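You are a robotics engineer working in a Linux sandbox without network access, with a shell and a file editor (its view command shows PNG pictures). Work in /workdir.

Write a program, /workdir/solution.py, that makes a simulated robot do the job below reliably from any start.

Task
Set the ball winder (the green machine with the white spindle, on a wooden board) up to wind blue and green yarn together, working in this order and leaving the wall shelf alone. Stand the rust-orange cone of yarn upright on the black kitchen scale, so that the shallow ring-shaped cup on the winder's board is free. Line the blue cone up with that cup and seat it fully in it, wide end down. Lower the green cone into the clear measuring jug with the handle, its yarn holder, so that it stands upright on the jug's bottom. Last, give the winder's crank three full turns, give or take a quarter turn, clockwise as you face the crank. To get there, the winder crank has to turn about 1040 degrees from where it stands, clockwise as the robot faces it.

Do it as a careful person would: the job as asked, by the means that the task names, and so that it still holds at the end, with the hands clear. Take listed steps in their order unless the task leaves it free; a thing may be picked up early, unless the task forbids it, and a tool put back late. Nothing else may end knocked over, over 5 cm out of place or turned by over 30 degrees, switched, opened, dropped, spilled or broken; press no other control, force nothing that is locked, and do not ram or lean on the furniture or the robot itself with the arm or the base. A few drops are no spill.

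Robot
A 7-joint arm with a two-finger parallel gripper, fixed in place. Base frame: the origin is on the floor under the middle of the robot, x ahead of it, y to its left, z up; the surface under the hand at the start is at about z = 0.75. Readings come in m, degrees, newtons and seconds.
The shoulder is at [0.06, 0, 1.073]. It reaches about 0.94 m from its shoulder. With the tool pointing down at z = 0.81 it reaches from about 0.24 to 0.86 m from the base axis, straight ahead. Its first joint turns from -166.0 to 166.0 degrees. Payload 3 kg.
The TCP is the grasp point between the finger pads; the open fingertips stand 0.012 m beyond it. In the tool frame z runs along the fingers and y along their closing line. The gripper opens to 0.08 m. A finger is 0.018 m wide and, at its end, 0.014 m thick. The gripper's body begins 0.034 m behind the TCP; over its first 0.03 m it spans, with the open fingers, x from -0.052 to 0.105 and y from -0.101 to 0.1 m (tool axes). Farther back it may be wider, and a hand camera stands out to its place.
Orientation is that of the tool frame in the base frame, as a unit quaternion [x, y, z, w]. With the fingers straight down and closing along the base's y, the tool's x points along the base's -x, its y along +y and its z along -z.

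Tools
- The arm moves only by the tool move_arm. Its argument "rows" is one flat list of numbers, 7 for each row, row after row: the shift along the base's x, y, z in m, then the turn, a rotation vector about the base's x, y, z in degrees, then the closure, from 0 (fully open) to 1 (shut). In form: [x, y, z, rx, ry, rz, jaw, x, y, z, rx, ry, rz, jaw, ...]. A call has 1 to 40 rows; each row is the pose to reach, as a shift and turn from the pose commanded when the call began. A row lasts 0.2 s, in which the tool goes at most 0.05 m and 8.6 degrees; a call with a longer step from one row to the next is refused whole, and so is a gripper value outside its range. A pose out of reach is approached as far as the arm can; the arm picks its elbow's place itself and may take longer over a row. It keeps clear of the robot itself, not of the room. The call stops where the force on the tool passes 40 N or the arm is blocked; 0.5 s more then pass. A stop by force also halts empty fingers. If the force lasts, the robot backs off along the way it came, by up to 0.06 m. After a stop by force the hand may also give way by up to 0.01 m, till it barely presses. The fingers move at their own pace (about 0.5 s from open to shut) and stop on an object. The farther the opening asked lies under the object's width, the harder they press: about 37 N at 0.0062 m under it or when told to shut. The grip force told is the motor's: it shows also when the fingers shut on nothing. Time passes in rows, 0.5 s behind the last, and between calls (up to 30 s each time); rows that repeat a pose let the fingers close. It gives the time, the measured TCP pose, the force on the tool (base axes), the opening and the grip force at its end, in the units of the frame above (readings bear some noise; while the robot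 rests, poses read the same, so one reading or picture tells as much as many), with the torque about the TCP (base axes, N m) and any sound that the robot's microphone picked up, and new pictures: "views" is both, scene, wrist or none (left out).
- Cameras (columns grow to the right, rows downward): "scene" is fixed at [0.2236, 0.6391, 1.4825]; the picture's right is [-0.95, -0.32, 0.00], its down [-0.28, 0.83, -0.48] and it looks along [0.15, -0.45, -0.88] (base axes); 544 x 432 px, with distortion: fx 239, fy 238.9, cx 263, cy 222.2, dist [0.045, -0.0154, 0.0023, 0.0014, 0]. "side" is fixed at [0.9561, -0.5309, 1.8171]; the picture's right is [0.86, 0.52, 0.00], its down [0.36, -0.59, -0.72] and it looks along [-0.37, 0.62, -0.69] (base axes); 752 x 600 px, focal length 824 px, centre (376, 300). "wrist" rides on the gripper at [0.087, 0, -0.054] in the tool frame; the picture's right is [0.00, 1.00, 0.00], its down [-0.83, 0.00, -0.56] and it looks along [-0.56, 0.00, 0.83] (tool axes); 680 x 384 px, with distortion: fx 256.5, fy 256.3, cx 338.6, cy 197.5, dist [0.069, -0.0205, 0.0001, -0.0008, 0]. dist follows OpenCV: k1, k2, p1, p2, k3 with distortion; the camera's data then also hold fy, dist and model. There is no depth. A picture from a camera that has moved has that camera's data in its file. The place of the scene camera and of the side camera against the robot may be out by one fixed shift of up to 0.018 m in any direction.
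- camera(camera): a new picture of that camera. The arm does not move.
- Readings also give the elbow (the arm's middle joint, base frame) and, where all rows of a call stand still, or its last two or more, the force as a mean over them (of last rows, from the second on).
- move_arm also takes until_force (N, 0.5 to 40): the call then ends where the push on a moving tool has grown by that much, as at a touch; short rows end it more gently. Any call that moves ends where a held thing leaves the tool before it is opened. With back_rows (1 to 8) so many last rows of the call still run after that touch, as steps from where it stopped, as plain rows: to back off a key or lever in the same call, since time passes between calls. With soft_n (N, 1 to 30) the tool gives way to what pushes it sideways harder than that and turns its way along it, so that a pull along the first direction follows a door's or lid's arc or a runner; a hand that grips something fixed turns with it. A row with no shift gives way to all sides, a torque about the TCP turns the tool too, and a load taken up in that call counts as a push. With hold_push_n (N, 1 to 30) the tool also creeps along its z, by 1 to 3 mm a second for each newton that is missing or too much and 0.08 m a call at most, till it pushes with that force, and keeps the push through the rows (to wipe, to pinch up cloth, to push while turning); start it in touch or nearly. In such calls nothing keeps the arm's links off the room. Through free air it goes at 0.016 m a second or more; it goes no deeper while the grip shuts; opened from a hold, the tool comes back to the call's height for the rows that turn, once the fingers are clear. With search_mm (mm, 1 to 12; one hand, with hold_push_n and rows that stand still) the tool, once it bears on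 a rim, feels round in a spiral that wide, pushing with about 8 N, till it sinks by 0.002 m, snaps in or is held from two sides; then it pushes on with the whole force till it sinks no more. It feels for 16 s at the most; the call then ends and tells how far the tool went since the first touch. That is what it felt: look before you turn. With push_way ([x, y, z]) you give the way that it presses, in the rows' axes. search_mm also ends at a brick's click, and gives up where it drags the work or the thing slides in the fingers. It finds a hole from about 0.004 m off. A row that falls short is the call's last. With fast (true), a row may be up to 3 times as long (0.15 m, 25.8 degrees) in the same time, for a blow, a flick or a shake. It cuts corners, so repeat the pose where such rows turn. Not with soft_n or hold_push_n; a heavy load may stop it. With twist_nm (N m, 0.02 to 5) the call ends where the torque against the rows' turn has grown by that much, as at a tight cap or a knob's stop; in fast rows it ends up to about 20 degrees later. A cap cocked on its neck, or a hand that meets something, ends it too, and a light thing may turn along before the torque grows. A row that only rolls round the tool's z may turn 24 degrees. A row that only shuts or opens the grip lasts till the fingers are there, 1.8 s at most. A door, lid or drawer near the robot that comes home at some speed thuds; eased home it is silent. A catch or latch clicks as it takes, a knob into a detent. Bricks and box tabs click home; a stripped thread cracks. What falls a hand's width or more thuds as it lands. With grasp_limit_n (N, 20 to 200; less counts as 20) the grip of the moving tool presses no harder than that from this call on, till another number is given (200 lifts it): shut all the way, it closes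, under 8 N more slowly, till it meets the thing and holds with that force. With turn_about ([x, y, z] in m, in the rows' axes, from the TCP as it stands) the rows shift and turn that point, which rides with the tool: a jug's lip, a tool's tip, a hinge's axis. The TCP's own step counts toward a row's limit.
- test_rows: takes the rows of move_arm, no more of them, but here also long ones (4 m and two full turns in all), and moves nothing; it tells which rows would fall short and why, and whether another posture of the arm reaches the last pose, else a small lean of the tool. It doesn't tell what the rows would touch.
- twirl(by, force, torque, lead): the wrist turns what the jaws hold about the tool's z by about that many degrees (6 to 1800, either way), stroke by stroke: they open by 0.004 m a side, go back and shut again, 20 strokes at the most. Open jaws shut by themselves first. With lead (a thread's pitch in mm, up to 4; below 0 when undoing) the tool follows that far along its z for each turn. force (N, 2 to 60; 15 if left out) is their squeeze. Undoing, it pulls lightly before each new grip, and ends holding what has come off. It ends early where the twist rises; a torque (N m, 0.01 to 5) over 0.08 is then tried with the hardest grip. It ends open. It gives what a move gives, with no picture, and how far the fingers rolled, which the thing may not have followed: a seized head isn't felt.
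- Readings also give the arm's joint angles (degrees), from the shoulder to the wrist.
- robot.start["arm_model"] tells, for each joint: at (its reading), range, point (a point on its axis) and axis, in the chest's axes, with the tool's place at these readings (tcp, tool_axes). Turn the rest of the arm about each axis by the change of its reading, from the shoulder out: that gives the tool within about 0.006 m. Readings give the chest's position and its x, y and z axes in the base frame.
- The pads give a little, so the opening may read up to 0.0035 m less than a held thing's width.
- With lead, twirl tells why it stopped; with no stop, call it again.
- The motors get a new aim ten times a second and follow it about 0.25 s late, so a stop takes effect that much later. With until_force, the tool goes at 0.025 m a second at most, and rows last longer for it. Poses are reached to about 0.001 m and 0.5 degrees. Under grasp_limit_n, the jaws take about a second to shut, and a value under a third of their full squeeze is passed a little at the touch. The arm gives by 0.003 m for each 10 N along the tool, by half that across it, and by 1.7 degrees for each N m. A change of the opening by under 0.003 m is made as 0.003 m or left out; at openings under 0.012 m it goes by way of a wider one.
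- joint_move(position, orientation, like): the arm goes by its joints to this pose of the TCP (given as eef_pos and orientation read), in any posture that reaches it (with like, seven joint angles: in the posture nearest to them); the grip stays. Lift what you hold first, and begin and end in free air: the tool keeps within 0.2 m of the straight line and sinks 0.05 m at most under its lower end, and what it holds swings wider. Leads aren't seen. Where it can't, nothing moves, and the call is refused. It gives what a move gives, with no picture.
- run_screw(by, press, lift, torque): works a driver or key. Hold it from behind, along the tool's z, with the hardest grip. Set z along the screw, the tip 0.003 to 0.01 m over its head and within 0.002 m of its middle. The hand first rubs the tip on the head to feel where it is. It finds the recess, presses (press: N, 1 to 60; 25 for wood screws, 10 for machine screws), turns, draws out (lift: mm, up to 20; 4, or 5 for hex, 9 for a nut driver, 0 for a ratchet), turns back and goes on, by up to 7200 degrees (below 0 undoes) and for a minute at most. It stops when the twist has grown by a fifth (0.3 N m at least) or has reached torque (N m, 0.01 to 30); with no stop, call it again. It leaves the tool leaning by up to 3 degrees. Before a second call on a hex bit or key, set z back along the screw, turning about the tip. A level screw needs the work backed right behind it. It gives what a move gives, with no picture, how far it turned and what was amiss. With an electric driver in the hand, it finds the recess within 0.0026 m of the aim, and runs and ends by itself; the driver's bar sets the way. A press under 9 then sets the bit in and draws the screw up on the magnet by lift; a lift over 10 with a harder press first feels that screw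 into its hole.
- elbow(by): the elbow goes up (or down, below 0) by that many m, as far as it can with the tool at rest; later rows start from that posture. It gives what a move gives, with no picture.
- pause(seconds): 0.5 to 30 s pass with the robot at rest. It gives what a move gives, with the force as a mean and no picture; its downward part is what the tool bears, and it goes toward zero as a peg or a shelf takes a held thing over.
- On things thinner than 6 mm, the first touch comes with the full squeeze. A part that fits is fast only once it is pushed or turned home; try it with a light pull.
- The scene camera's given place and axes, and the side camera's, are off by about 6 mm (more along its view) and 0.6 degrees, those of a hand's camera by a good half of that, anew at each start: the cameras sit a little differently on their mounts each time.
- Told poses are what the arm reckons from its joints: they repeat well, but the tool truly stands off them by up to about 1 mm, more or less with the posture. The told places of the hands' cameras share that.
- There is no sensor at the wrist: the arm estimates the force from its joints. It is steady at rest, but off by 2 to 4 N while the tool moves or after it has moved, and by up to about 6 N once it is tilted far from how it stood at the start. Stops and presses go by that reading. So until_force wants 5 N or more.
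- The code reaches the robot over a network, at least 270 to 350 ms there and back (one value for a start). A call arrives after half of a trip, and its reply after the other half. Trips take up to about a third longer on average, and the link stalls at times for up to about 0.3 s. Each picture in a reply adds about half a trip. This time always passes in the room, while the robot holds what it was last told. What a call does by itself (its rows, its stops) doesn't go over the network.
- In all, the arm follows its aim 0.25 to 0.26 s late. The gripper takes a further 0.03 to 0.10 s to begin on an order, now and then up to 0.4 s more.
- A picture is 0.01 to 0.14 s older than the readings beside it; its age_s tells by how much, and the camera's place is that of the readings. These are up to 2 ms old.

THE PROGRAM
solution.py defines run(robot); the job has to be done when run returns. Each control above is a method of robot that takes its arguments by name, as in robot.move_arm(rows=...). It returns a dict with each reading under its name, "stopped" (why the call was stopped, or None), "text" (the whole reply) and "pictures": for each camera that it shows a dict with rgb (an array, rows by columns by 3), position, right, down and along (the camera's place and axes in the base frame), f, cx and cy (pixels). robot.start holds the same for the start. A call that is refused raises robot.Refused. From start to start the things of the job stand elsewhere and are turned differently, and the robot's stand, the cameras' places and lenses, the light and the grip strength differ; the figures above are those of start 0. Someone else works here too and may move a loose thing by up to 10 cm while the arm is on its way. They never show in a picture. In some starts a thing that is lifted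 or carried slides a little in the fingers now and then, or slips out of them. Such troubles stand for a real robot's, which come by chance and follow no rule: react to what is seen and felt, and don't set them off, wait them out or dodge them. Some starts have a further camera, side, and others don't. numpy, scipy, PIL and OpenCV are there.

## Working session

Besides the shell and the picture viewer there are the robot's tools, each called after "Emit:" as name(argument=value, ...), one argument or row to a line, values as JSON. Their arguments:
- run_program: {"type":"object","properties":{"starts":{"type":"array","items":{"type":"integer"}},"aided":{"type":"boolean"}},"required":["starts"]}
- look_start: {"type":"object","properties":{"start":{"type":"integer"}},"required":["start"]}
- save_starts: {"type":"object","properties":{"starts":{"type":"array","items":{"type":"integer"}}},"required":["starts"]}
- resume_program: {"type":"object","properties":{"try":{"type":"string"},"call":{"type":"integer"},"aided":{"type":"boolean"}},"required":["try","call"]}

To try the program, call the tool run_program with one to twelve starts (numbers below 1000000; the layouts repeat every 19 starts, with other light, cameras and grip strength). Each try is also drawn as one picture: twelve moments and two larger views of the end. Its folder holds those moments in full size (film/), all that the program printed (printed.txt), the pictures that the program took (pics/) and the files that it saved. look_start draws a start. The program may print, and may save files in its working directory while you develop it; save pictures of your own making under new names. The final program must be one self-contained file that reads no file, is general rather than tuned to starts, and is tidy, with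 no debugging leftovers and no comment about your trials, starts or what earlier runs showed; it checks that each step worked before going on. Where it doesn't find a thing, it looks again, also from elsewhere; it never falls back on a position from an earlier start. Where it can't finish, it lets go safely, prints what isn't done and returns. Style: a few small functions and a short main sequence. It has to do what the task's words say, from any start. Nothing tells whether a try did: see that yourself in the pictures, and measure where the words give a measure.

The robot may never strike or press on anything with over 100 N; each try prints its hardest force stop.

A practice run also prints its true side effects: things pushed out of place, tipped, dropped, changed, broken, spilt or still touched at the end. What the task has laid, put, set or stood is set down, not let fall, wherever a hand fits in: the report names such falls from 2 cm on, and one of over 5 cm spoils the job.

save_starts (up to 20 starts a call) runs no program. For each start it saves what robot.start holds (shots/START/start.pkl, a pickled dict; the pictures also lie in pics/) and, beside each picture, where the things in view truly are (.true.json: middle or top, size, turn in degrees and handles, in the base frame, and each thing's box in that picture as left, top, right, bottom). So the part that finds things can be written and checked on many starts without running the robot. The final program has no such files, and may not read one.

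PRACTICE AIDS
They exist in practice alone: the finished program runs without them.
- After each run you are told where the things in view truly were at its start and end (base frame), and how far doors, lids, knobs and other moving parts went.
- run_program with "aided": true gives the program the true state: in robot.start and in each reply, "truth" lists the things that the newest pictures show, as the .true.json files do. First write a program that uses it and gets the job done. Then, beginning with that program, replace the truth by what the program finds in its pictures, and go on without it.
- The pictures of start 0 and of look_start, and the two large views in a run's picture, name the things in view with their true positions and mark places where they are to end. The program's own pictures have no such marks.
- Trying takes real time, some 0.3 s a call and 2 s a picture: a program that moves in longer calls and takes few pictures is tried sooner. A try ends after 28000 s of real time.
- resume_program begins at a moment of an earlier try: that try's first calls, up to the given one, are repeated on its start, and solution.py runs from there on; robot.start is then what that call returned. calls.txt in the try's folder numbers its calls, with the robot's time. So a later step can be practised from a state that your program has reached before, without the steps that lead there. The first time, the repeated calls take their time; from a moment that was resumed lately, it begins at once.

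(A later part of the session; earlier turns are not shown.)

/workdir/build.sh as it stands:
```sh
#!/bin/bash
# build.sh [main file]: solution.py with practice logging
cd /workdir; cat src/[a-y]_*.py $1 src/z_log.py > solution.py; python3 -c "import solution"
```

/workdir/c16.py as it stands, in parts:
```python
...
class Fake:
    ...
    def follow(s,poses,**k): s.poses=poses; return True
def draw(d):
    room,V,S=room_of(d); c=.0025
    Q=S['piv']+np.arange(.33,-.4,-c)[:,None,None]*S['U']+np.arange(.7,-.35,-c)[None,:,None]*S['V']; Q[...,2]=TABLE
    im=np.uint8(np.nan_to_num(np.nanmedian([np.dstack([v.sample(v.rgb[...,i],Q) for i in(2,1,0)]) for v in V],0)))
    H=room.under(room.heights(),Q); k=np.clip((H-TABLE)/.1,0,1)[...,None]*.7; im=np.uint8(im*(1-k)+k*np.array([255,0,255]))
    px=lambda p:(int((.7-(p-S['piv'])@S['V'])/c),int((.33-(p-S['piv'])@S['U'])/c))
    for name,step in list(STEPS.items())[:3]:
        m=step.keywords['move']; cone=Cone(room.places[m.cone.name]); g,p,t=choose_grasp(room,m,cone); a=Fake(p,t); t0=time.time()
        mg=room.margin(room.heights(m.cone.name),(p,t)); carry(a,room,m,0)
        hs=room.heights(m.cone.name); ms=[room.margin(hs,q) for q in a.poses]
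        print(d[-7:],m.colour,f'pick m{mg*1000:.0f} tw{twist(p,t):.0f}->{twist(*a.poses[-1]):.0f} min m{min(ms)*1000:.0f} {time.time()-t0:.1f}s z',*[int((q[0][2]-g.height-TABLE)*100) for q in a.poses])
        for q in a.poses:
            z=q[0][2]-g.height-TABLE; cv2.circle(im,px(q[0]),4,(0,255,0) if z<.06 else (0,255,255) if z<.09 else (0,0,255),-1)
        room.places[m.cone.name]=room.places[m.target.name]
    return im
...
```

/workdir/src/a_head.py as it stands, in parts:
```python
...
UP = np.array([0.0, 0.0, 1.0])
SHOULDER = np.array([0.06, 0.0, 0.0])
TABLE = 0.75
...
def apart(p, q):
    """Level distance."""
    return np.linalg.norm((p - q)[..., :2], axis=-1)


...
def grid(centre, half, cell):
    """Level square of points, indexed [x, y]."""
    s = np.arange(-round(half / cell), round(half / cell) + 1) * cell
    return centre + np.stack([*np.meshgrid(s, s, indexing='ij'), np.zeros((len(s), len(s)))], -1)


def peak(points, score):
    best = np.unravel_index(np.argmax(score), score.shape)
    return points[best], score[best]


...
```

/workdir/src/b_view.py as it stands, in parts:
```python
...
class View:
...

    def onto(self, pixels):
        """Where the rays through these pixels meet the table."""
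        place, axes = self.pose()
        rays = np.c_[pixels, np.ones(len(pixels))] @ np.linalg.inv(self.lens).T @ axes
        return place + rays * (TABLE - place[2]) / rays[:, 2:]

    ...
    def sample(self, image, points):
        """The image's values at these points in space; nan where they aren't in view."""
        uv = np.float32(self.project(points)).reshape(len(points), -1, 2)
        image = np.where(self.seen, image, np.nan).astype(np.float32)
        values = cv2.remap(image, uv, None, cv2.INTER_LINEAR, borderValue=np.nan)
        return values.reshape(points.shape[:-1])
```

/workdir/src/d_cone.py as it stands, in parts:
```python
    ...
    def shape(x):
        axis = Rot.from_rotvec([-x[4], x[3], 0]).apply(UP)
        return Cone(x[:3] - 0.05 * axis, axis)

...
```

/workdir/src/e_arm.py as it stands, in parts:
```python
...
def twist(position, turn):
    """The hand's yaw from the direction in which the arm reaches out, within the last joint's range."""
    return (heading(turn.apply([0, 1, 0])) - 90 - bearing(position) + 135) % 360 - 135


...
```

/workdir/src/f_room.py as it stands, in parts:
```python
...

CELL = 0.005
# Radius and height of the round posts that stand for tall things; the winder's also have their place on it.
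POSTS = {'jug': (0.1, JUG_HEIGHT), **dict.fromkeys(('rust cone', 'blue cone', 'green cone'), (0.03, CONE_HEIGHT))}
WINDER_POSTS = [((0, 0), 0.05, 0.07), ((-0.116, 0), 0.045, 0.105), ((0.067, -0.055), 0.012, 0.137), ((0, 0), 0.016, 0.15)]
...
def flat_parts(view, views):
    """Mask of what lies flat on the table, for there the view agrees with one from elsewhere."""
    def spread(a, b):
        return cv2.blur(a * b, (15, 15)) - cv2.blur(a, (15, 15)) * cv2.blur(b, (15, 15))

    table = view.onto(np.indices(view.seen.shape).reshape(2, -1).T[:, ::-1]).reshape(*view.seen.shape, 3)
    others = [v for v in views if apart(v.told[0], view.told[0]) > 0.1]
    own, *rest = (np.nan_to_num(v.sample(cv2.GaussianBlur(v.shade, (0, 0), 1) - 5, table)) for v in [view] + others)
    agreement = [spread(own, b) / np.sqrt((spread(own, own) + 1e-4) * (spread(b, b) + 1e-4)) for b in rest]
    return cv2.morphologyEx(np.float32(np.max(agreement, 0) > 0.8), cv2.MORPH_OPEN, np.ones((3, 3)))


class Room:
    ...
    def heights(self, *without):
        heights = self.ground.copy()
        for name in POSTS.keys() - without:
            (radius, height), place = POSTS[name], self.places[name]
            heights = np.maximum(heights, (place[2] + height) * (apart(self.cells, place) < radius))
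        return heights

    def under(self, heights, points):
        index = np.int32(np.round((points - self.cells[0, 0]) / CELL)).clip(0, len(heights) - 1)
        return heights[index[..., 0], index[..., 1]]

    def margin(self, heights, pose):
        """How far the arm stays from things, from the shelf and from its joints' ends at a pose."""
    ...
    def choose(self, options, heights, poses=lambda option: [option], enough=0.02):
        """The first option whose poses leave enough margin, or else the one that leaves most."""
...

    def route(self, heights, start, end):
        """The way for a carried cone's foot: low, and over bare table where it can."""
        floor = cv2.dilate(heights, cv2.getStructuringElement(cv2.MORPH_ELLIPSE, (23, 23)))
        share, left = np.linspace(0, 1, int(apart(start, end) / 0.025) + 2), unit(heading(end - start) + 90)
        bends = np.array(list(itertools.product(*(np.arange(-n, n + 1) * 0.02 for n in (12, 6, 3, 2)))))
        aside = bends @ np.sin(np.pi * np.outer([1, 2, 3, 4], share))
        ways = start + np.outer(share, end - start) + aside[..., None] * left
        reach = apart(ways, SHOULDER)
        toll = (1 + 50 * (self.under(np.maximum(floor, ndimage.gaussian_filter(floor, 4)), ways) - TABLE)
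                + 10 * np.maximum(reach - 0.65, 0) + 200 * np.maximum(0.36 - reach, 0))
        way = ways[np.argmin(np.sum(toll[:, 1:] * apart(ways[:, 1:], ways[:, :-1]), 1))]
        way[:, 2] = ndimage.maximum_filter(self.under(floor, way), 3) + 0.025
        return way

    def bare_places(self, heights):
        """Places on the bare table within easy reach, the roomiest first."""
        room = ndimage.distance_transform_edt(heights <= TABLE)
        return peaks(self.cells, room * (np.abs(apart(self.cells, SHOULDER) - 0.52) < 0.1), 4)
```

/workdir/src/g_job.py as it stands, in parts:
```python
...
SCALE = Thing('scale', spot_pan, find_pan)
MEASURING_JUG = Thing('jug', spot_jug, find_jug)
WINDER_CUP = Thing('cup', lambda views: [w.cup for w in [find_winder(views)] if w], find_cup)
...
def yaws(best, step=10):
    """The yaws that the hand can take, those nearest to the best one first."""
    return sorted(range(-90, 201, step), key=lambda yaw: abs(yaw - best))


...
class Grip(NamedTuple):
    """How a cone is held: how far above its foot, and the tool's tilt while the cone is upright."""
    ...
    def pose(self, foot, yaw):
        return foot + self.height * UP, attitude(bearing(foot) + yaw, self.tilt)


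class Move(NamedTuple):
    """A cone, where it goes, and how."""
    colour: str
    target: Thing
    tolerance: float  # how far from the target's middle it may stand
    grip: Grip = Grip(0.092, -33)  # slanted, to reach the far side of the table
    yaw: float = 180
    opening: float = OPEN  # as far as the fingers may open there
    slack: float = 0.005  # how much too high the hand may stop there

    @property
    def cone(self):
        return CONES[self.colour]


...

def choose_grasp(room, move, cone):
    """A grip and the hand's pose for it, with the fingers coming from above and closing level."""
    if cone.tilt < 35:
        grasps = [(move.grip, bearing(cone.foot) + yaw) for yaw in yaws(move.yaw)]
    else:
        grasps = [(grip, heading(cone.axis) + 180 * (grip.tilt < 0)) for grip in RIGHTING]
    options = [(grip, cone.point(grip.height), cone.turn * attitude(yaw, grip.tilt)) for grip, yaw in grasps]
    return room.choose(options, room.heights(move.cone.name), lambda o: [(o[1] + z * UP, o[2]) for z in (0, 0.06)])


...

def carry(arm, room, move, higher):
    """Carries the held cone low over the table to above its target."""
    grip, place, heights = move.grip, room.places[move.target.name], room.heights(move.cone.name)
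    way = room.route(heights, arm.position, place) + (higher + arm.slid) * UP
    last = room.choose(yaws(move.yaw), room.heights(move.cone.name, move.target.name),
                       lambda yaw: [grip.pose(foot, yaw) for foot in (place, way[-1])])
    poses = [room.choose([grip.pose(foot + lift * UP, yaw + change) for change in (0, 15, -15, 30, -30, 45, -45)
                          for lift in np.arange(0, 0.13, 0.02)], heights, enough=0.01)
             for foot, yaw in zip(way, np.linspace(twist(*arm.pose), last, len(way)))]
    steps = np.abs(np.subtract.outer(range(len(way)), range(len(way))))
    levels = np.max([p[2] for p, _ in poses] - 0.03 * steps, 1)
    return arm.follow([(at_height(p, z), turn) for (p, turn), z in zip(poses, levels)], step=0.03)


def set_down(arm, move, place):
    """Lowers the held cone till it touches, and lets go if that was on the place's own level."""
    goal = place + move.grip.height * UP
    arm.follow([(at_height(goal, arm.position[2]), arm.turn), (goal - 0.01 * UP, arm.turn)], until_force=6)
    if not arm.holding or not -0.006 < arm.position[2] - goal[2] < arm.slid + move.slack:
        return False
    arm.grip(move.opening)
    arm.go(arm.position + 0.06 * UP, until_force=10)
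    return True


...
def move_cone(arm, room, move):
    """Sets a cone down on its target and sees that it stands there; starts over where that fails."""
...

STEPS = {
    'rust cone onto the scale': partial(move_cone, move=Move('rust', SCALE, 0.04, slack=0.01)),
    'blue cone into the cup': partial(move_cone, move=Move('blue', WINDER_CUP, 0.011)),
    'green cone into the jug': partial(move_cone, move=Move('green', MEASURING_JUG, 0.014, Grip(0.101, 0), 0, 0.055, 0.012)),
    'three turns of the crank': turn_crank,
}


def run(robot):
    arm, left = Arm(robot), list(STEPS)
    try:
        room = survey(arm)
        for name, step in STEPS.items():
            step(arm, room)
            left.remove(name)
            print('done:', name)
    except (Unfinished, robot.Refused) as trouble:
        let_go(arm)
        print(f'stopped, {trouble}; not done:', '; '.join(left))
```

```bash
cd /workdir && python3 - <<'E'
p='src/g_job.py'; s=open(p).read()
s=s.replace("""    grip: Grip = Grip(0.092, -33)  # slanted, to reach the far side of the table
""","""    grip: Grip
""")
s=s.replace("""def choose_grasp(room, move, cone):""","""def slanted_grip(room):
    \"\"\"The grip with which the hand best reaches the cup, over the winder and under the shelf.\"\"\"
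    options = itertools.product([Grip(0.092, tilt) for tilt in (-33, -36, -39, -30, -42)], range(130, 201, 10))
    return room.choose(options, room.heights('rust cone'),
                       lambda o: [o[0].pose(room.winder.cup + z * UP, o[1]) for z in (0, 0.06)], enough=0.015)[0]


def choose_grasp(room, move, cone):""")
a=s.index("STEPS = {")
s=s[:a]+'''STEPS = {
    'rust cone onto the scale': lambda arm, room: move_cone(arm, room, Move('rust', SCALE, 0.04, slanted_grip(room), slack=0.01)),
    'blue cone into the cup': lambda arm, room: move_cone(arm, room, Move('blue', WINDER_CUP, 0.011, slanted_grip(room))),
    'green cone into the jug': lambda arm, room: move_cone(arm, room, Move('green', MEASURING_JUG, 0.014, Grip(0.101, 0), 0, 0.055, 0.012)),
    'three turns of the crank': turn_crank,
}
'''+s[s.index("\n\ndef run(robot):"):]
open(p,'w').write(s)
p='c16.py'; s=open(p).read()
s=s.replace("for name,step in list(STEPS.items())[:3]:\n        m=step.keywords['move'];","for m in (Move('rust', SCALE, 0.04, slanted_grip(room)),Move('blue', WINDER_CUP, 0.011, slanted_grip(room)),Move('green', MEASURING_JUG, 0.014, Grip(0.101, 0), 0, 0.055, 0.012)):\n       ")
s=s.replace("f'pick m","f'ti{g.tilt} pick m")
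open(p,'w').write(s)
E
python3 c16.py 012_start10 013_start1 013_start14 010_start30 010_start28 010_start25 010_start13 010_start17 010_start21
```

```text
start10 rust ti-33 pick m16 tw190->180 min m-1000 0.4s z 5 5 5 7 9 11 11 13 13 14 14 11 8 5 5 5 5 5 5 5 7 10 8 5 4
start10 blue ti-33 pick m20 tw-30->190 min m22 0.5s z 2 2 2 2 2 2 2 4 5 5 5 4 2 2 2 2 5 5 5 5 5 5 5 5 5
start10 green ti0 pick m23 tw10->-70 min m36 0.3s z 8 11 14 17 17 17 17 17 17 17
_start1 rust ti-36 pick m21 tw140->180 min m14 0.3s z 5 5 6 9 9 9 9 9 9 6 3 2 2 5 5 5 5 5 7 9 7 6 4 4 4
_start1 blue ti-36 pick m58 tw160->140 min m17 0.3s z 2 2 5 5 5 5 5 5 2 5 6 9 9 9 9 6 5 5
_start1 green ti0 pick m12 tw-30->-20 min m12 0.3s z 2 2 2 2 2 5 8 11 14 17 17 17 17 17
start14 rust ti-36 pick m21 tw140->180 min m10 0.4s z 6 9 10 10 10 10 10 10 10 7 4 2 2 5 6 6 6 6 6 6 5 4 4 4 4
start14 blue ti-36 pick m62 tw160->140 min m19 0.3s z 2 2 2 2 2 2 2 2 2 2 2 4 7 10 10 10 10 10 7 5
start14 green ti0 pick m22 tw0->-90 min m24 0.3s z 5 8 11 14 17 17 17 17 17 17 17
start30 rust ti-39 pick m6 tw190->160 min m14 0.3s z 5 5 5 5 5 5 5 5 5 2 2 2 2 5 5 5 5 5 5 5 5 4 4 4 4
start30 blue ti-39 pick m71 tw160->190 min m-1000 0.6s z 2 2 2 4 7 10 10 10 10 10 10 13 9 8 11 11 11 11 9 6
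start30 green ti0 pick m36 tw0->-60 min m83 0.3s z 8 11 14 17 17 17 17 17 17 17 17
start28 rust ti-33 pick m13 tw190->180 min m-1000 0.4s z 5 7 10 10 10 13 13 15 15 14 14 14 11 14 14 14 12 12 10 10 8 8 5 4 4
start28 blue ti-33 pick m35 tw160->190 min m18 0.5s z 2 2 2 4 7 7 7 7 9 13 13 13 13 13 10 9 10 10 10 10 10 9 6
start28 green ti0 pick m34 tw0->-60 min m90 0.3s z 11 14 17 17 17 17 17 17 17 17
start25 rust ti-33 pick m22 tw180->180 min m36 0.2s z 5 5 5 7 7 7 7 7 7 4 2 2 4 7 7 7 7 7 7 6 4 4 4 4 4
start25 blue ti-33 pick m25 tw110->180 min m29 0.2s z 2 2 5 5 5 5 5 2 2 2 4 7 7 7 7 7 7 6 5 5
start25 green ti0 pick m69 tw0->-50 min m109 0.2s z 11 14 17 17 17 17 17 17 17 17
start13 rust ti-30 pick m14 tw190->180 min m-1000 0.4s z 5 5 5 6 6 6 6 6 8 8 10 10 10 11 11 11 11 8 6 9 8 6 6 4 4
start13 blue ti-30 pick m34 tw170->190 min m20 0.5s z 2 2 2 2 2 2 4 4 4 4 2 2 2 3 6 6 9 9 9 6 5 5
start13 green ti0 pick m8 tw80->-60 min m95 0.2s z 17 17 17 17 17 17 17
start17 rust ti-33 pick m19 tw190->180 min m11 0.3s z 5 5 5 8 10 10 10 10 10 10 10 10 10 8 8 6 6 4 4 4 4 4 4 4 4
start17 blue ti-33 pick m24 tw-50->190 min m26 0.5s z 2 2 2 2 4 7 10 10 10 10 10 10 10 9 10 10 10 10 10 8 6 5 5
start17 green ti0 pick m29 tw-20->-40 min m88 0.3s z 11 14 17 17 17 17 17 17 17 17
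start21 rust ti-33 pick m22 tw190->180 min m11 0.3s z 5 5 5 7 7 7 9 9 11 10 10 10 10 10 10 8 8 6 6 4 4 4 4 4 4
start21 blue ti-33 pick m41 tw160->190 min m20 0.3s z 5 5 5 5 6 5 5 5 5 5 5 4 2 2 2 2 5 7 7 9 9 9 6 5 5
start21 green ti0 pick m64 tw0->0 min m77 0.3s z 2 5 8 11 14 17 17 17 17 17 17 17 17
```

View /workdir/v/a.png

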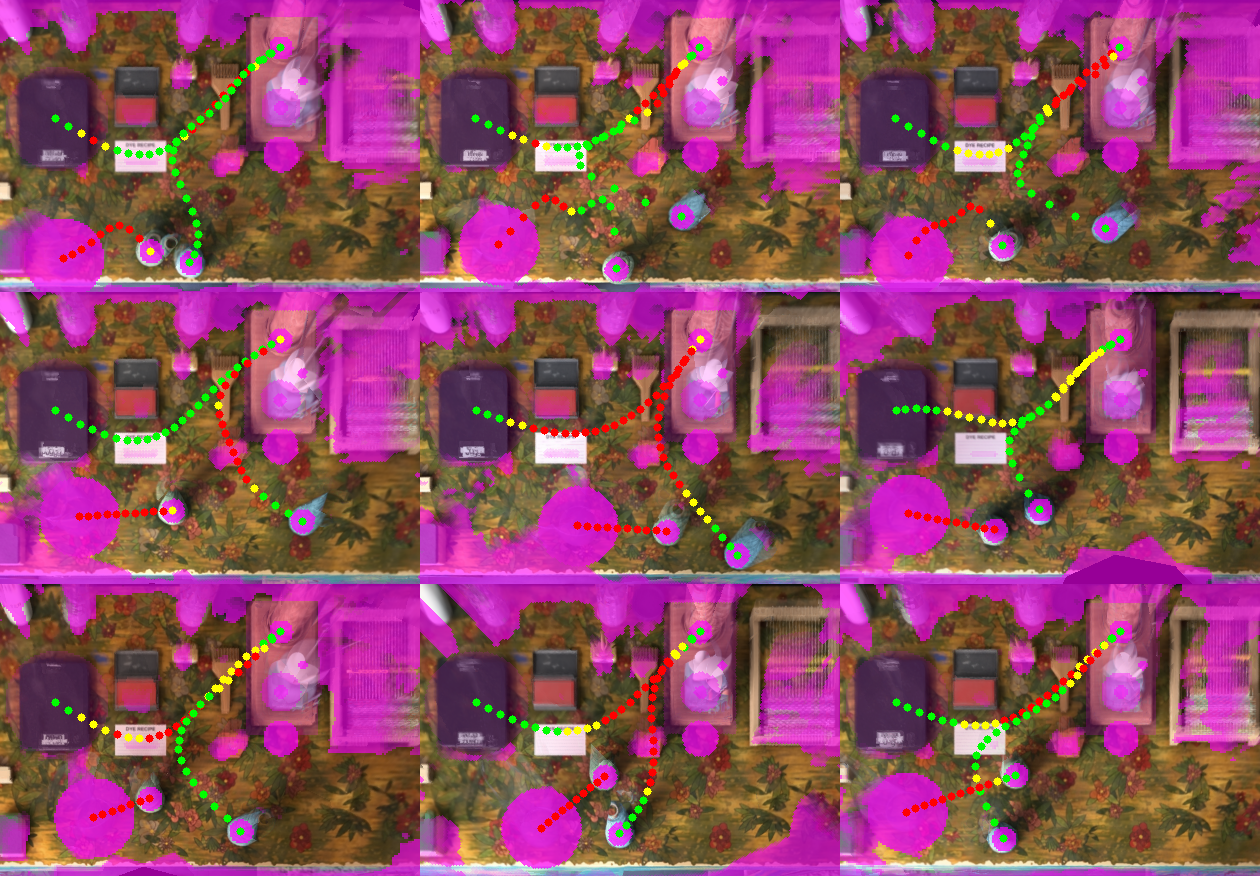

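```bash
cd /workdir && python3 - <<'E'
p='src/g_job.py'; s=open(p).read()
a=s.index("def carry("); b=s.index("def set_down(")
s=s[:a]+'''def carry(arm, room, move, higher):
    """Carries the held cone low over the table to above its target."""
    grip, place, heights = move.grip, room.places[move.target.name], room.heights(move.cone.name)
    way = room.route(heights, arm.position, place) + (higher + arm.slid) * UP
    last = room.choose(yaws(move.yaw), room.heights(move.cone.name, move.target.name),
                       lambda yaw: [grip.pose(foot, yaw) for foot in (place, way[-1])])
    options = [[[grip.pose(foot + lift * UP, yaw + change) for change in range(-45, 46, 15)] for lift in np.arange(6) * 0.02]
               for foot, yaw in zip(way, np.linspace(twist(*arm.pose), last, len(way)))]
    return arm.follow(room.thread(heights, options) + [grip.pose(way[-1], last)], step=0.03)


'''+s[b:]
open(p,'w').write(s)
p='src/f_room.py'; s=open(p).read()
s=s.replace('''    def bare_places(''','''    def thread(self, heights, options):
        """Picks one pose for each point of a way from its table by height and yaw: clear, low and in small steps."""
        index = np.indices(np.shape(np.array(options[0], object))[:2])
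        off = np.abs(index[1] - index.shape[2] // 2)
        margins = np.array([[[self.margin(heights, pose) for pose in row] for row in table] for table in options])
        toll = index[0] + 0.2 * off + 500 * np.maximum(0.012 - margins, 0)
        toll[[0, -1]] += 20 * off
        for k in range(len(toll) - 2, -1, -1):
            toll[k] += ndimage.minimum_filter(toll[k + 1], 3, mode='nearest')
        near, poses = True, []
        for table, costs in zip(options, toll):
            row, column = np.unravel_index(np.argmin(np.where(near, costs, np.inf)), costs.shape)
            near = np.maximum(np.abs(index[0] - row), np.abs(index[1] - column)) <= 1
            poses.append(table[row][column])
        return poses

    def bare_places(''')
s=s.replace("index = np.indices(np.shape(np.array(options[0], object))[:2])\n        off = np.abs(index[1] - index.shape[2] // 2)\n        margins = np.array([[[self.margin(heights, pose) for pose in row] for row in table] for table in options])\n",
"margins = np.array([[[self.margin(heights, pose) for pose in row] for row in table] for table in options])\n        index = np.indices(margins.shape[1:])\n        off = np.abs(index[1] - margins.shape[2] // 2)\n")
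s=s.replace('''    table = view.onto(np.indices(view.seen.shape).reshape(2, -1).T[:, ::-1]).reshape(*view.seen.shape, 3)
    others = [v for v in views if apart(v.told[0], view.told[0]) > 0.1]
    own, *rest = (np.nan_to_num(v.sample(cv2.GaussianBlur(v.shade, (0, 0), 1) - 5, table)) for v in [view] + others)
    agreement = [spread(own, b) / np.sqrt((spread(own, own) + 1e-4) * (spread(b, b) + 1e-4)) for b in rest]
''','''    others, agreement = [v for v in views if apart(v.told[0], view.told[0]) > 0.1], []
    for level in LEVELS:
        table = view.onto(np.indices(view.seen.shape).reshape(2, -1).T[:, ::-1], level).reshape(*view.seen.shape, 3)
        own, *rest = (np.nan_to_num(v.sample(cv2.GaussianBlur(v.shade, (0, 0), 1) - 5, table)) for v in [view] + others)
        agreement += [spread(own, b) / np.sqrt((spread(own, own) + 1e-4) * (spread(b, b) + 1e-4)) for b in rest]
''').replace("CELL = 0.005\n","CELL = 0.005\nLEVELS = (TABLE, TABLE + 0.008)\n")
open(p,'w').write(s)
p='src/b_view.py'; s=open(p).read()
s=s.replace('''def onto(self, pixels):
        """Where the rays through these pixels meet the table."""''','''def onto(self, pixels, level=TABLE):
        """Where the rays through these pixels meet a level."""''').replace("rays * (TABLE - place[2])","rays * (level - place[2])")
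open(p,'w').write(s)
E
time python3 c16.py 012_start10 013_start1 013_start14 010_start30 010_start28 010_start25 010_start13 010_start17 010_start21
```

```text
start10 rust ti-33 pick m16 tw190->180 min m15 3.4s z 5 5 5 5 5 5 5 5 2 2 2 2 2 4 5 5 5 5 5 5 5 4 4 4 4 4
start10 blue ti-33 pick m20 tw-30->190 min m22 2.8s z 2 2 2 2 2 2 2 4 5 5 5 4 2 2 2 2 5 5 5 5 5 5 5 5 5 5
start10 green ti0 pick m23 tw10->-70 min m15 1.2s z 2 2 2 17 17 17 17 17 17 17 17
_start1 rust ti-36 pick m21 tw140->180 min m25 3.2s z 5 5 5 5 5 5 5 5 5 2 2 2 2 5 5 5 5 5 5 5 5 4 4 4 4 4
_start1 blue ti-36 pick m58 tw160->140 min m26 2.2s z 2 2 2 5 5 5 5 2 2 2 2 2 5 5 5 5 5 5 5
_start1 green ti0 pick m12 tw-30->-20 min m12 1.5s z 2 2 2 2 2 2 2 2 2 17 17 17 17 17 17
start14 rust ti-36 pick m21 tw140->180 min m21 3.4s z 5 5 5 5 5 5 5 5 5 2 2 2 2 5 5 6 6 6 6 6 5 4 4 4 4 4
start14 blue ti-36 pick m62 tw160->140 min m26 2.7s z 2 2 2 2 5 5 5 5 2 2 2 2 2 2 5 5 5 5 5 5 5
start14 green ti0 pick m22 tw0->-90 min m18 1.5s z 2 2 2 2 17 17 17 17 17 17 17 17
start30 rust ti-39 pick m6 tw190->160 min m14 3.3s z 5 5 5 5 5 5 5 5 5 2 2 2 2 5 5 7 7 7 7 4 4 4 4 4 4 4
start30 blue ti-39 pick m71 tw160->190 min m16 2.9s z 2 2 2 2 2 10 10 10 10 10 10 10 8 2 5 5 5 5 5 5 5
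start30 green ti0 pick m36 tw0->-60 min m13 1.1s z 2 2 2 17 17 17 17 17 17 17 17 17
start28 rust ti-33 pick m13 tw190->180 min m16 3.1s z 5 5 10 10 10 5 5 5 5 2 2 2 2 4 5 7 7 7 7 7 4 4 4 4 4 4
start28 blue ti-33 pick m35 tw160->190 min m22 3.1s z 2 2 2 2 7 7 7 7 9 10 10 10 10 10 10 10 5 5 9 9 9 9 5 5
start28 green ti0 pick m34 tw0->-60 min m26 1.0s z 2 2 17 17 17 17 17 17 17 17 17
start25 rust ti-33 pick m22 tw180->180 min m28 3.0s z 5 5 5 5 5 5 5 5 5 2 2 2 2 2 7 7 7 7 7 4 4 4 4 4 4 4
start25 blue ti-33 pick m25 tw110->180 min m26 2.0s z 2 2 5 5 5 5 5 2 2 2 2 5 5 5 5 5 5 5 5 5 5
start25 green ti0 pick m69 tw0->-50 min m73 1.0s z 8 8 17 17 17 17 17 17 17 17 17
start13 rust ti-30 pick m14 tw190->180 min m14 3.0s z 5 5 5 5 5 5 5 5 2 2 2 2 2 4 5 5 5 5 5 5 5 4 4 4 4 4
start13 blue ti-30 pick m34 tw170->190 min m16 3.2s z 2 2 2 2 2 2 5 5 5 5 4 2 2 2 2 5 5 5 5 5 5 5 5
start13 green ti0 pick m8 tw80->-60 min m95 0.8s z 17 17 17 17 17 17 17 17
start17 rust ti-33 pick m19 tw190->180 min m15 3.0s z 5 5 5 5 5 5 5 5 5 2 2 2 2 2 2 2 4 4 4 4 4 4 4 4 4 4
start17 blue ti-33 pick m24 tw-50->190 min m24 2.6s z 2 2 2 2 2 2 10 10 10 10 10 10 9 6 5 5 5 5 5 5 5 5 5 5
start17 green ti0 pick m29 tw-20->-30 min m20 1.0s z 2 2 17 17 17 17 17 17 17 17 17
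start21 rust ti-33 pick m22 tw190->180 min m13 3.1s z 5 5 5 5 5 5 5 5 5 2 2 2 2 4 4 5 5 5 4 4 4 4 4 4 4 4
start21 blue ti-33 pick m42 tw160->190 min m12 3.2s z 5 5 5 5 4 5 5 5 5 5 5 4 2 2 2 2 5 5 5 5 5 5 5 5 5 5
start21 green ti0 pick m66 tw0->0 min m15 1.2s z 2 2 2 2 2 17 17 17 17 17 17 17 17 17
real	1m32.846s
user	1m47.883s
sys	0m1.670s
```

View /workdir/v/a.png

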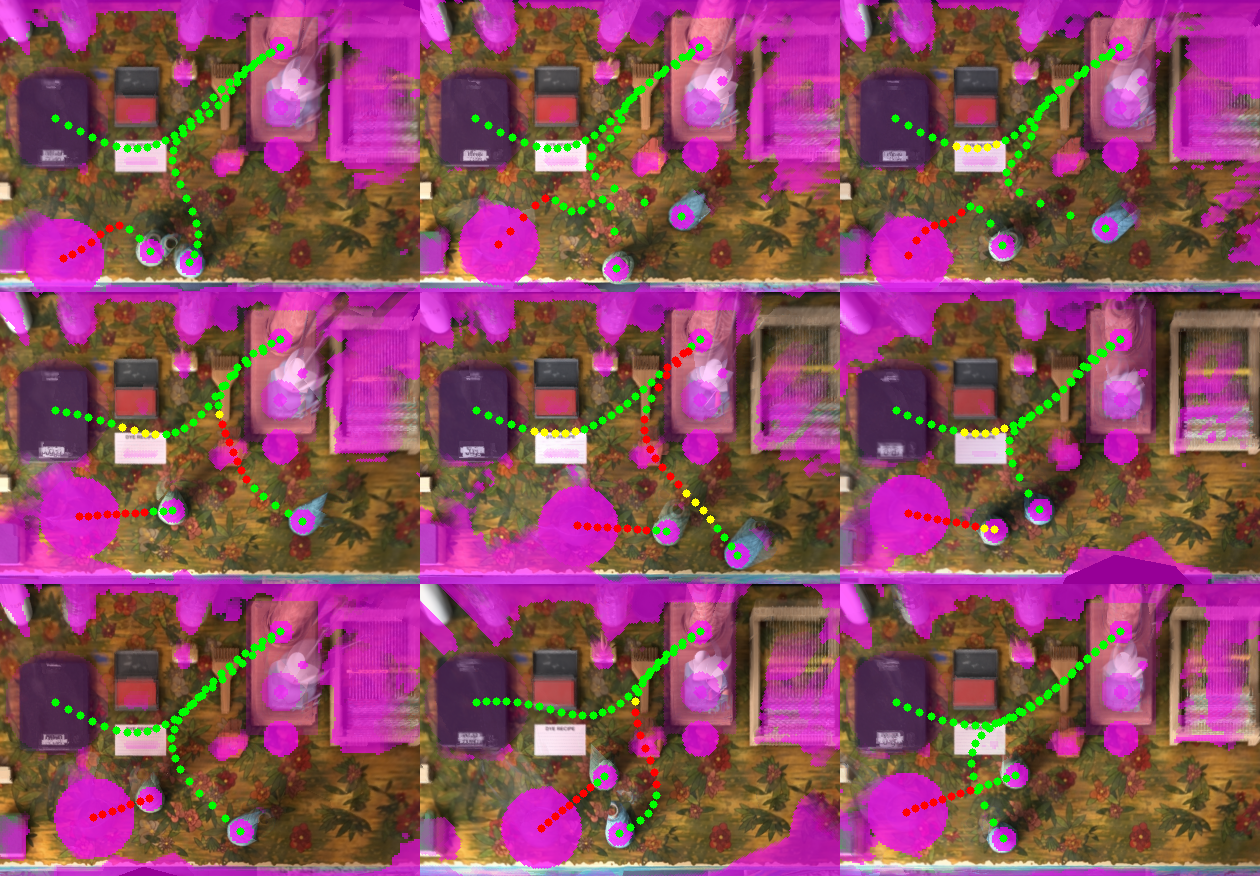

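```bash
cd /workdir && python3 - <<'E'
p='src/f_room.py'; s=open(p).read()
a=s.index("    def route("); b=s.index("    def thread(")
s=s[:a]+'''    def route(self, heights, start, end):
        """The way for a carried cone's foot: low, and over bare table where it can."""
        floor = cv2.dilate(heights, cv2.getStructuringElement(cv2.MORPH_ELLIPSE, (23, 23)))
        reach = apart(self.cells, SHOULDER)
        toll = np.float32(1 + 100 * (floor + ndimage.gaussian_filter(floor, 4) - 2 * TABLE)
                          + 10 * np.maximum(reach - 0.65, 0) + 100 * np.maximum(0.36 - reach, 0))
        to_go, cross = np.float32(1e6 * (apart(self.cells, end) > CELL)), cv2.getStructuringElement(cv2.MORPH_CROSS, (3, 3))
        for _ in range(400):
            to_go = np.minimum.reduce([to_go, cv2.erode(to_go, cross) + toll, cv2.erode(to_go, None) + 1.4 * toll])
        way, around = [start], grid(np.zeros(3), CELL, CELL).reshape(-1, 3)
        while apart(way[-1], end) > 2 * CELL and len(way) < 400:
            way.append(peak(way[-1] + around, -self.under(to_go, way[-1] + around))[0])
        way = np.array([start, *ndimage.gaussian_filter1d(way, 3, axis=0, mode='nearest')[4:-2:4], end])
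        way[:, 2] = ndimage.maximum_filter(self.under(floor, way), 3) + 0.028
        return way

'''+s[b:]
open(p,'w').write(s)
E
time python3 c16.py 012_start10 013_start1 013_start14 010_start30 010_start28 010_start25 010_start13 010_start17 010_start21
```

```text
start10 rust ti-33 pick m16 tw190->180 min m16 3.7s z 5 5 5 5 5 5 5 5 5 2 4 2 2 2 5 5 5 5 5 7 7 7 4 4 4 4 4 4 4 4
start10 blue ti-33 pick m20 tw-30->190 min m22 3.0s z 2 2 2 2 2 2 2 2 2 2 2 2 2 2 2 2 2 2 2 2 5 5 5 5 5 5 5 5 5 5
start10 green ti0 pick m23 tw10->-70 min m19 1.4s z 2 2 2 2 2 2 17 17 17 17 17 17 17 17
_start1 rust ti-36 pick m21 tw140->180 min m31 4.0s z 5 5 5 5 5 5 5 5 5 5 2 2 2 2 2 2 2 2 5 7 7 7 7 7 5 4 4 4 4 4 4 4
_start1 blue ti-36 pick m58 tw160->140 min m28 3.7s z 2 2 2 2 2 2 2 2 2 2 2 2 2 2 2 2 2 2 2 2 5 5 5 5 5 5 5 5 5 5 5 5
_start1 green ti0 pick m12 tw-30->-20 min m12 2.1s z 2 2 2 2 2 2 2 2 2 2 2 2 17 17 17 17 17 17 17 17 17 17
start14 rust ti-36 pick m21 tw140->180 min m21 4.9s z 5 5 5 5 5 5 5 5 5 5 2 2 2 2 2 2 2 2 2 2 2 2 2 2 2 2 2 2 5 5 5 5 5 4 4 4 4 4 4 4 4
start14 blue ti-36 pick m62 tw160->140 min m25 3.7s z 2 2 2 2 2 2 2 2 2 2 2 2 2 2 2 2 2 2 2 2 2 2 5 5 5 5 5 5 5 5 5 5 5
start14 green ti0 pick m22 tw0->-90 min m15 1.8s z 2 2 2 2 2 2 2 17 17 17 17 17 17 17 17 17 17
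start30 rust ti-39 pick m6 tw190->160 min m16 4.3s z 5 5 5 5 5 5 5 5 5 5 2 2 2 2 2 2 2 2 5 7 7 7 5 5 5 4 4 4 4 4 4 4 4
start30 blue ti-39 pick m71 tw160->190 min m12 5.2s z 2 2 2 2 2 2 2 2 2 2 2 2 5 6 7 7 7 2 2 2 2 2 2 2 2 5 5 5 5 5 5 5 5 5 5 5 5
start30 green ti0 pick m36 tw0->-60 min m25 1.2s z 2 2 17 17 17 17 17 17 17 17 17
start28 rust ti-33 pick m13 tw190->180 min m14 4.0s z 5 5 5 5 5 5 5 5 5 5 5 2 2 2 2 2 2 2 6 6 7 7 7 7 5 4 4 4 4 4 4 4
start28 blue ti-33 pick m35 tw160->190 min m12 5.4s z 2 2 2 2 2 2 2 2 5 7 7 7 7 11 11 11 10 10 10 4 4 2 2 2 2 2 2 2 2 5 5 5 5 5 5 5 5 5 5 5 5
start28 green ti0 pick m34 tw0->-60 min m25 1.1s z 2 2 17 17 17 17 17 17 17 17
start25 rust ti-33 pick m22 tw180->180 min m27 3.7s z 5 5 5 5 5 5 5 5 5 2 2 2 2 2 5 5 5 7 7 7 4 4 4 4 4 4 4 4 4 4
start25 blue ti-33 pick m25 tw110->180 min m28 2.7s z 2 2 2 2 2 2 2 2 2 2 2 2 2 2 2 5 5 5 5 5 5 5 5 5
start25 green ti0 pick m69 tw0->-50 min m15 1.6s z 2 2 2 2 2 2 2 2 4 4 17 17 17 17 17 17 17 17
start13 rust ti-30 pick m14 tw190->180 min m14 3.8s z 5 5 5 5 5 5 5 5 5 2 2 2 2 4 5 5 5 5 5 7 7 7 7 4 4 4 4 4 4 4
start13 blue ti-30 pick m34 tw170->190 min m23 4.1s z 2 2 2 2 2 2 2 2 2 2 2 2 2 2 2 2 2 2 5 5 5 5 5 5 5 5 5 5
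start13 green ti0 pick m8 tw80->-60 min m85 1.0s z 17 17 17 17 17 17 17 17 17
start17 rust ti-33 pick m19 tw190->180 min m12 3.5s z 5 5 5 5 5 5 5 5 5 5 5 2 2 2 2 2 2 2 2 4 4 4 4 4 4 4 4 4
start17 blue ti-33 pick m24 tw-50->190 min m17 3.5s z 2 2 2 2 2 2 2 11 11 11 11 11 11 11 10 8 2 2 2 2 2 5 5 5 5 5 5 5 5 5 5 5
start17 green ti0 pick m29 tw-20->-30 min m27 1.2s z 2 2 17 17 17 17 17 17 17 17 17 17
start21 rust ti-33 pick m22 tw190->180 min m15 3.7s z 5 5 5 5 5 5 5 5 5 2 2 2 2 2 2 4 4 4 4 4 4 4 4 4 4 4 4 4 4 4
start21 blue ti-33 pick m42 tw160->190 min m12 4.4s z 4 5 5 5 5 5 5 4 4 4 4 4 5 5 5 5 4 2 2 2 2 2 2 2 5 5 5 5 5 5 5 5 5
start21 green ti0 pick m66 tw0->0 min m16 1.4s z 2 2 2 2 2 2 2 17 17 17 17 17 17 17 17 17
real	1m52.600s
user	2m5.846s
sys	0m1.431s
```

View /workdir/v/a.png

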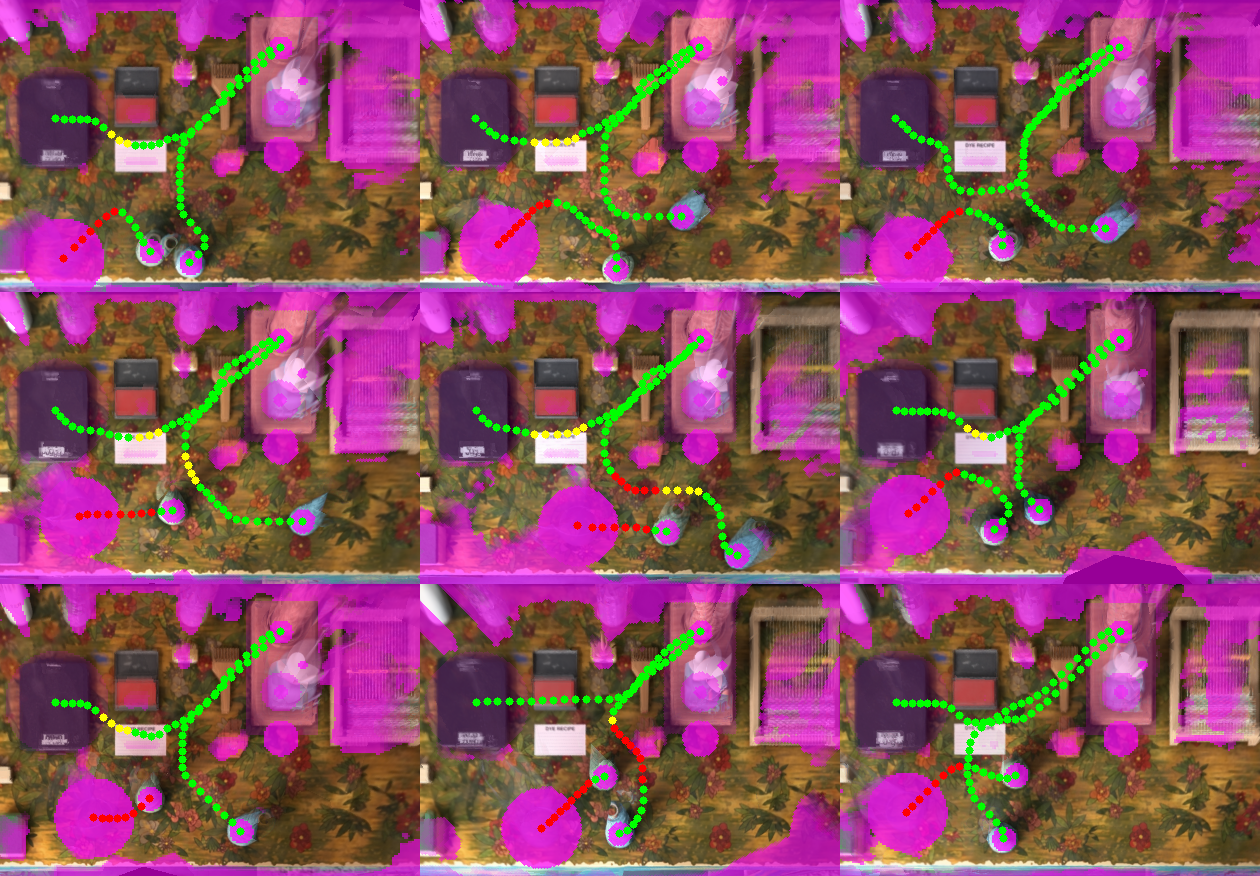

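```bash
cd /workdir && sed -i 's/100 \* np.maximum(0.36 - reach, 0))/40 * np.maximum(0.36 - reach, 0))/' src/f_room.py && ./build.sh
```

```text
(no output)
```

Emit:
run_program(
  starts=[0,11,17],
  aided=true,
)

```text
start 0: the program ran to its end; ended at 482 s after 197 calls; force stops 0; side effects: none; picture: runs/014_start0/film.png
truly, at the start (base frame, m): cone of yarn middle [0.859, 0.392, 0.825], turned -45.0 degrees; kitchen scale pan top [0.338, 0.663, 0.768], turned -45.0 degrees; cone of yarn middle [0.441, 0.088, 0.809], turned -84.0 degrees; cone cup of the ball winder top [0.859, 0.392, 0.766], turned -45.0 degrees; cone of yarn middle [0.314, 0.161, 0.809], turned 14.0 degrees; dye jug top [0.211, 0.442, 0.754], turned 119.0 degrees; winder crank middle [0.689, 0.196, 0.83], turned to 40.0 degrees (shut 0.0, open 360.0); counter key middle [0.578, 0.27, 0.807], slid to -0.0 (shut 0.0, open 0.005); number wheel middle [0.56, 0.283, 0.777], turned to -0.0 degrees (shut 0.0, open 360.0); row counter middle [0.566, 0.283, 0.775], turned -45.0 degrees; stirring stick middle [0.719, 0.433, 1.235], turned -45.0 degrees; index card middle [0.421, 0.449, 0.75], turned -45.0 degrees; winder spindle middle [0.753, 0.286, 0.838], turned to 200.0 degrees (shut 0.0, open 360.0); measuring jug middle [0.204, 0.455, 0.822], turned 119.0 degrees; weaving comb middle [0.672, 0.403, 0.755], turned -45.0 degrees; ink pad middle [0.516, 0.558, 0.758], turned -45.0 degrees
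truly, at the end (base frame, m): cone of yarn middle [0.336, 0.664, 0.827], turned -14.0 degrees; kitchen scale pan top [0.338, 0.663, 0.768], turned -45.0 degrees; cone of yarn middle [0.859, 0.394, 0.825], turned -41.0 degrees; cone cup of the ball winder top [0.859, 0.392, 0.766], turned -45.0 degrees; cone of yarn middle [0.212, 0.442, 0.813], turned -118.0 degrees; dye jug top [0.212, 0.443, 0.754], turned 119.0 degrees; winder crank middle [0.682, 0.203, 0.836], turned to 1098.0 degrees (shut 0.0, open 360.0); winder spindle middle [0.753, 0.286, 0.838], turned to 5490.0 degrees (shut 0.0, open 360.0); counter key middle [0.578, 0.27, 0.807], slid to -0.0 (shut 0.0, open 0.005); lap loom middle [0.933, 0.141, 0.767], turned -45.0 degrees; row counter middle [0.566, 0.283, 0.775], turned -45.0 degrees; number wheel middle [0.56, 0.283, 0.777], turned to -0.0 degrees (shut 0.0, open 360.0); yellow weft row middle [0.942, 0.15, 0.781], slid to 0.06 (shut 0.0, open 0.09); weaving comb middle [0.672, 0.403, 0.755], turned -45.0 degrees; stirring stick middle [0.719, 0.433, 1.235], turned -45.0 degrees; folded calico middle [0.993, -0.11, 0.755], its own corners [[0.883, -0.09, 0.753], [1.009, -0.219, 0.754], [1.015, -0.216, 0.759], [0.887, -0.089, 0.759]], 54% lying open
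truly, parts that move: winder crank turns from 0 (shut) to 360 (open) degrees: 40 at the start, 40 to 1098 on the way, 1098 at the end; counter key slides from 0 (shut) to 5 (open) mm: -0 at the start, -0 to -0 on the way, -0 at the end; number wheel turns from 0 (shut) to 360 (open) degrees: -0 at the start, -0 to -0 on the way, -0 at the end; winder spindle turns from 0 (shut) to 360 (open) degrees: 200 at the start, 200 to 5490 on the way, 5490 at the end; kitchen scale tare button slides from 0 (shut) to 2 (open) mm: -0 at the start, -0 to -0 on the way, -0 at the end; mister trigger turns from 0 (shut) to 20 (open) degrees: -0 at the start, -0 to -0 on the way, -0 at the end; yellow weft row slides from 0 (shut) to 90 (open) mm: 60 at the start, 60 to 60 on the way, 60 at the end; carder feed roller turns from 0 (shut) to 360 (open) degrees: 0 at the start, 0 to 0 on the way, 0 at the end
done: rust cone onto the scale
done: blue cone into the cup
done: green cone into the jug
done: three turns of the crank
calls 197 pics 43 clock 481.6 cpu 41

start 11: the program ran to its end; ended at 373 s after 165 calls; force stops 0; side effects: none; picture: runs/014_start11/film.png
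truly, at the start (base frame, m): cone of yarn middle [0.428, -0.824, 0.825], turned -135.0 degrees; kitchen scale pan top [0.699, -0.303, 0.768], turned -135.0 degrees; cone of yarn middle [0.068, -0.543, 0.809], turned 131.0 degrees; cone cup of the ball winder top [0.428, -0.824, 0.766], turned -135.0 degrees; cone of yarn middle [0.316, -0.332, 0.809], turned -98.0 degrees; dye jug top [0.47, -0.156, 0.754], turned 2.0 degrees; winder crank middle [0.231, -0.654, 0.83], turned to 40.0 degrees (shut 0.0, open 360.0); counter key middle [0.306, -0.543, 0.807], slid to -0.0 (shut 0.0, open 0.005); number wheel middle [0.318, -0.524, 0.777], turned to -0.0 degrees (shut 0.0, open 360.0); row counter middle [0.318, -0.53, 0.775], turned -135.0 degrees; winder spindle middle [0.322, -0.718, 0.838], turned to 200.0 degrees (shut 0.0, open 360.0)
truly, at the end (base frame, m): cone of yarn middle [0.695, -0.306, 0.827], turned -124.0 degrees; kitchen scale pan top [0.699, -0.303, 0.768], turned -135.0 degrees; cone of yarn middle [0.429, -0.823, 0.825], turned -176.0 degrees; cone cup of the ball winder top [0.428, -0.824, 0.766], turned -135.0 degrees; cone of yarn middle [0.472, -0.16, 0.813], turned -77.0 degrees; winder crank middle [0.238, -0.647, 0.836], turned to 1097.7 degrees (shut 0.0, open 360.0); winder spindle middle [0.322, -0.718, 0.838], turned to 5488.5 degrees (shut 0.0, open 360.0); counter key middle [0.306, -0.543, 0.807], slid to -0.0 (shut 0.0, open 0.005); lap loom middle [0.177, -0.898, 0.767], turned -135.0 degrees; row counter middle [0.318, -0.53, 0.775], turned -135.0 degrees; number wheel middle [0.318, -0.524, 0.777], turned to -0.0 degrees (shut 0.0, open 360.0); yellow weft row middle [0.186, -0.907, 0.781], slid to 0.06 (shut 0.0, open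 0.09); weaving comb middle [0.439, -0.636, 0.755], turned -135.0 degrees; stirring stick middle [0.469, -0.684, 1.235], turned -135.0 degrees; folded calico middle [-0.075, -0.958, 0.755], its own corners [[-0.055, -0.848, 0.753], [-0.183, -0.974, 0.754], [-0.18, -0.98, 0.759], [-0.054, -0.851, 0.759]], 54% lying open; rubber stamp middle [0.552, -0.608, 0.789], turned -135.0 degrees
truly, parts that move: winder crank turns from 0 (shut) to 360 (open) degrees: 40 at the start, 40 to 1097.7 on the way, 1097.7 at the end; counter key slides from 0 (shut) to 5 (open) mm: -0 at the start, -0 to -0 on the way, -0 at the end; number wheel turns from 0 (shut) to 360 (open) degrees: -0 at the start, -0 to -0 on the way, -0 at the end; winder spindle turns from 0 (shut) to 360 (open) degrees: 200 at the start, 200 to 5488.5 on the way, 5488.5 at the end; kitchen scale tare button slides from 0 (shut) to 2 (open) mm: -0 at the start, -0 to -0 on the way, -0 at the end; mister trigger turns from 0 (shut) to 20 (open) degrees: -0 at the start, -0 to -0 on the way, -0 at the end; yellow weft row slides from 0 (shut) to 90 (open) mm: 60 at the start, 60 to 60 on the way, 60 at the end; carder feed roller turns from 0 (shut) to 360 (open) degrees: 0 at the start, 0 to 0 on the way, 0 at the end
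done: rust cone onto the scale
done: blue cone into the cup
done: green cone into the jug
done: three turns of the crank
calls 165 pics 38 clock 372.4 cpu 30

start 17: the program ran to its end; ended at 288 s after 127 calls; force stops 0; side effects: rust cone tipped; rust cone was dropped, not set down; cone of yarn was let fall 7 cm into its place; picture: runs/014_start17/film.png
truly, at the start (base frame, m): cone of yarn middle [0.717, 0.605, 0.825], turned -45.0 degrees; kitchen scale pan top [0.196, 0.875, 0.768], turned -45.0 degrees; cone of yarn middle [0.218, 0.39, 0.809], turned 8.0 degrees; cone cup of the ball winder top [0.717, 0.605, 0.766], turned -45.0 degrees; cone of yarn middle [0.292, 0.518, 0.809], turned -88.0 degrees; dye jug top [0.089, 0.539, 0.754], turned 34.0 degrees; winder crank middle [0.548, 0.408, 0.83], turned to 40.0 degrees (shut 0.0, open 360.0); measuring jug middle [0.101, 0.547, 0.822], turned 34.0 degrees
truly, at the end (base frame, m): cone of yarn middle [0.581, 0.711, 0.779], turned -172.0 degrees; kitchen scale pan top [0.196, 0.875, 0.768], turned -45.0 degrees; cone of yarn middle [0.218, 0.39, 0.809], turned 8.0 degrees; cone cup of the ball winder top [0.717, 0.605, 0.766], turned -45.0 degrees; cone of yarn middle [0.292, 0.518, 0.809], turned -88.0 degrees; dye jug top [0.089, 0.539, 0.754], turned 34.0 degrees; winder crank middle [0.548, 0.408, 0.83], turned to 40.0 degrees (shut 0.0, open 360.0); rubber stamp middle [0.502, 0.729, 0.789], turned -45.0 degrees; weaving comb middle [0.53, 0.615, 0.755], turned -45.0 degrees; counter key middle [0.437, 0.482, 0.807], slid to -0.0 (shut 0.0, open 0.005); winder spindle middle [0.611, 0.499, 0.838], turned to 200.0 degrees (shut 0.0, open 360.0); number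 wheel middle [0.418, 0.495, 0.777], turned to -0.0 degrees (shut 0.0, open 360.0); row counter middle [0.424, 0.495, 0.775], turned -45.0 degrees; water beaker middle [0.593, 0.793, 0.797], turned -46.0 degrees; ink pad middle [0.374, 0.771, 0.758], turned -45.0 degrees; pen pot middle [0.671, 0.743, 0.799], turned -45.0 degrees
truly, parts that move: winder crank turns from 0 (shut) to 360 (open) degrees: 40 at the start, 40 to 40 on the way, 40 at the end; counter key slides from 0 (shut) to 5 (open) mm: -0 at the start, -0 to -0 on the way, -0 at the end; kitchen scale tare button slides from 0 (shut) to 2 (open) mm: -0 at the start, -0 to -0 on the way, -0 at the end; number wheel turns from 0 (shut) to 360 (open) degrees: -0 at the start, -0 to -0 on the way, -0 at the end; winder spindle turns from 0 (shut) to 360 (open) degrees: 200 at the start, 200 to 200 on the way, 200 at the end; yellow weft row slides from 0 (shut) to 90 (open) mm: 60 at the start, 60 to 60 on the way, 60 at the end; carder feed roller turns from 0 (shut) to 360 (open) degrees: 0 at the start, 0 to 0 on the way, 0 at the end
stopped, the rust cone would not stand in its place; not done: rust cone onto the scale; blue cone into the cup; green cone into the jug; three turns of the crank
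calls 127 pics 40 clock 287.5 cpu 37
```

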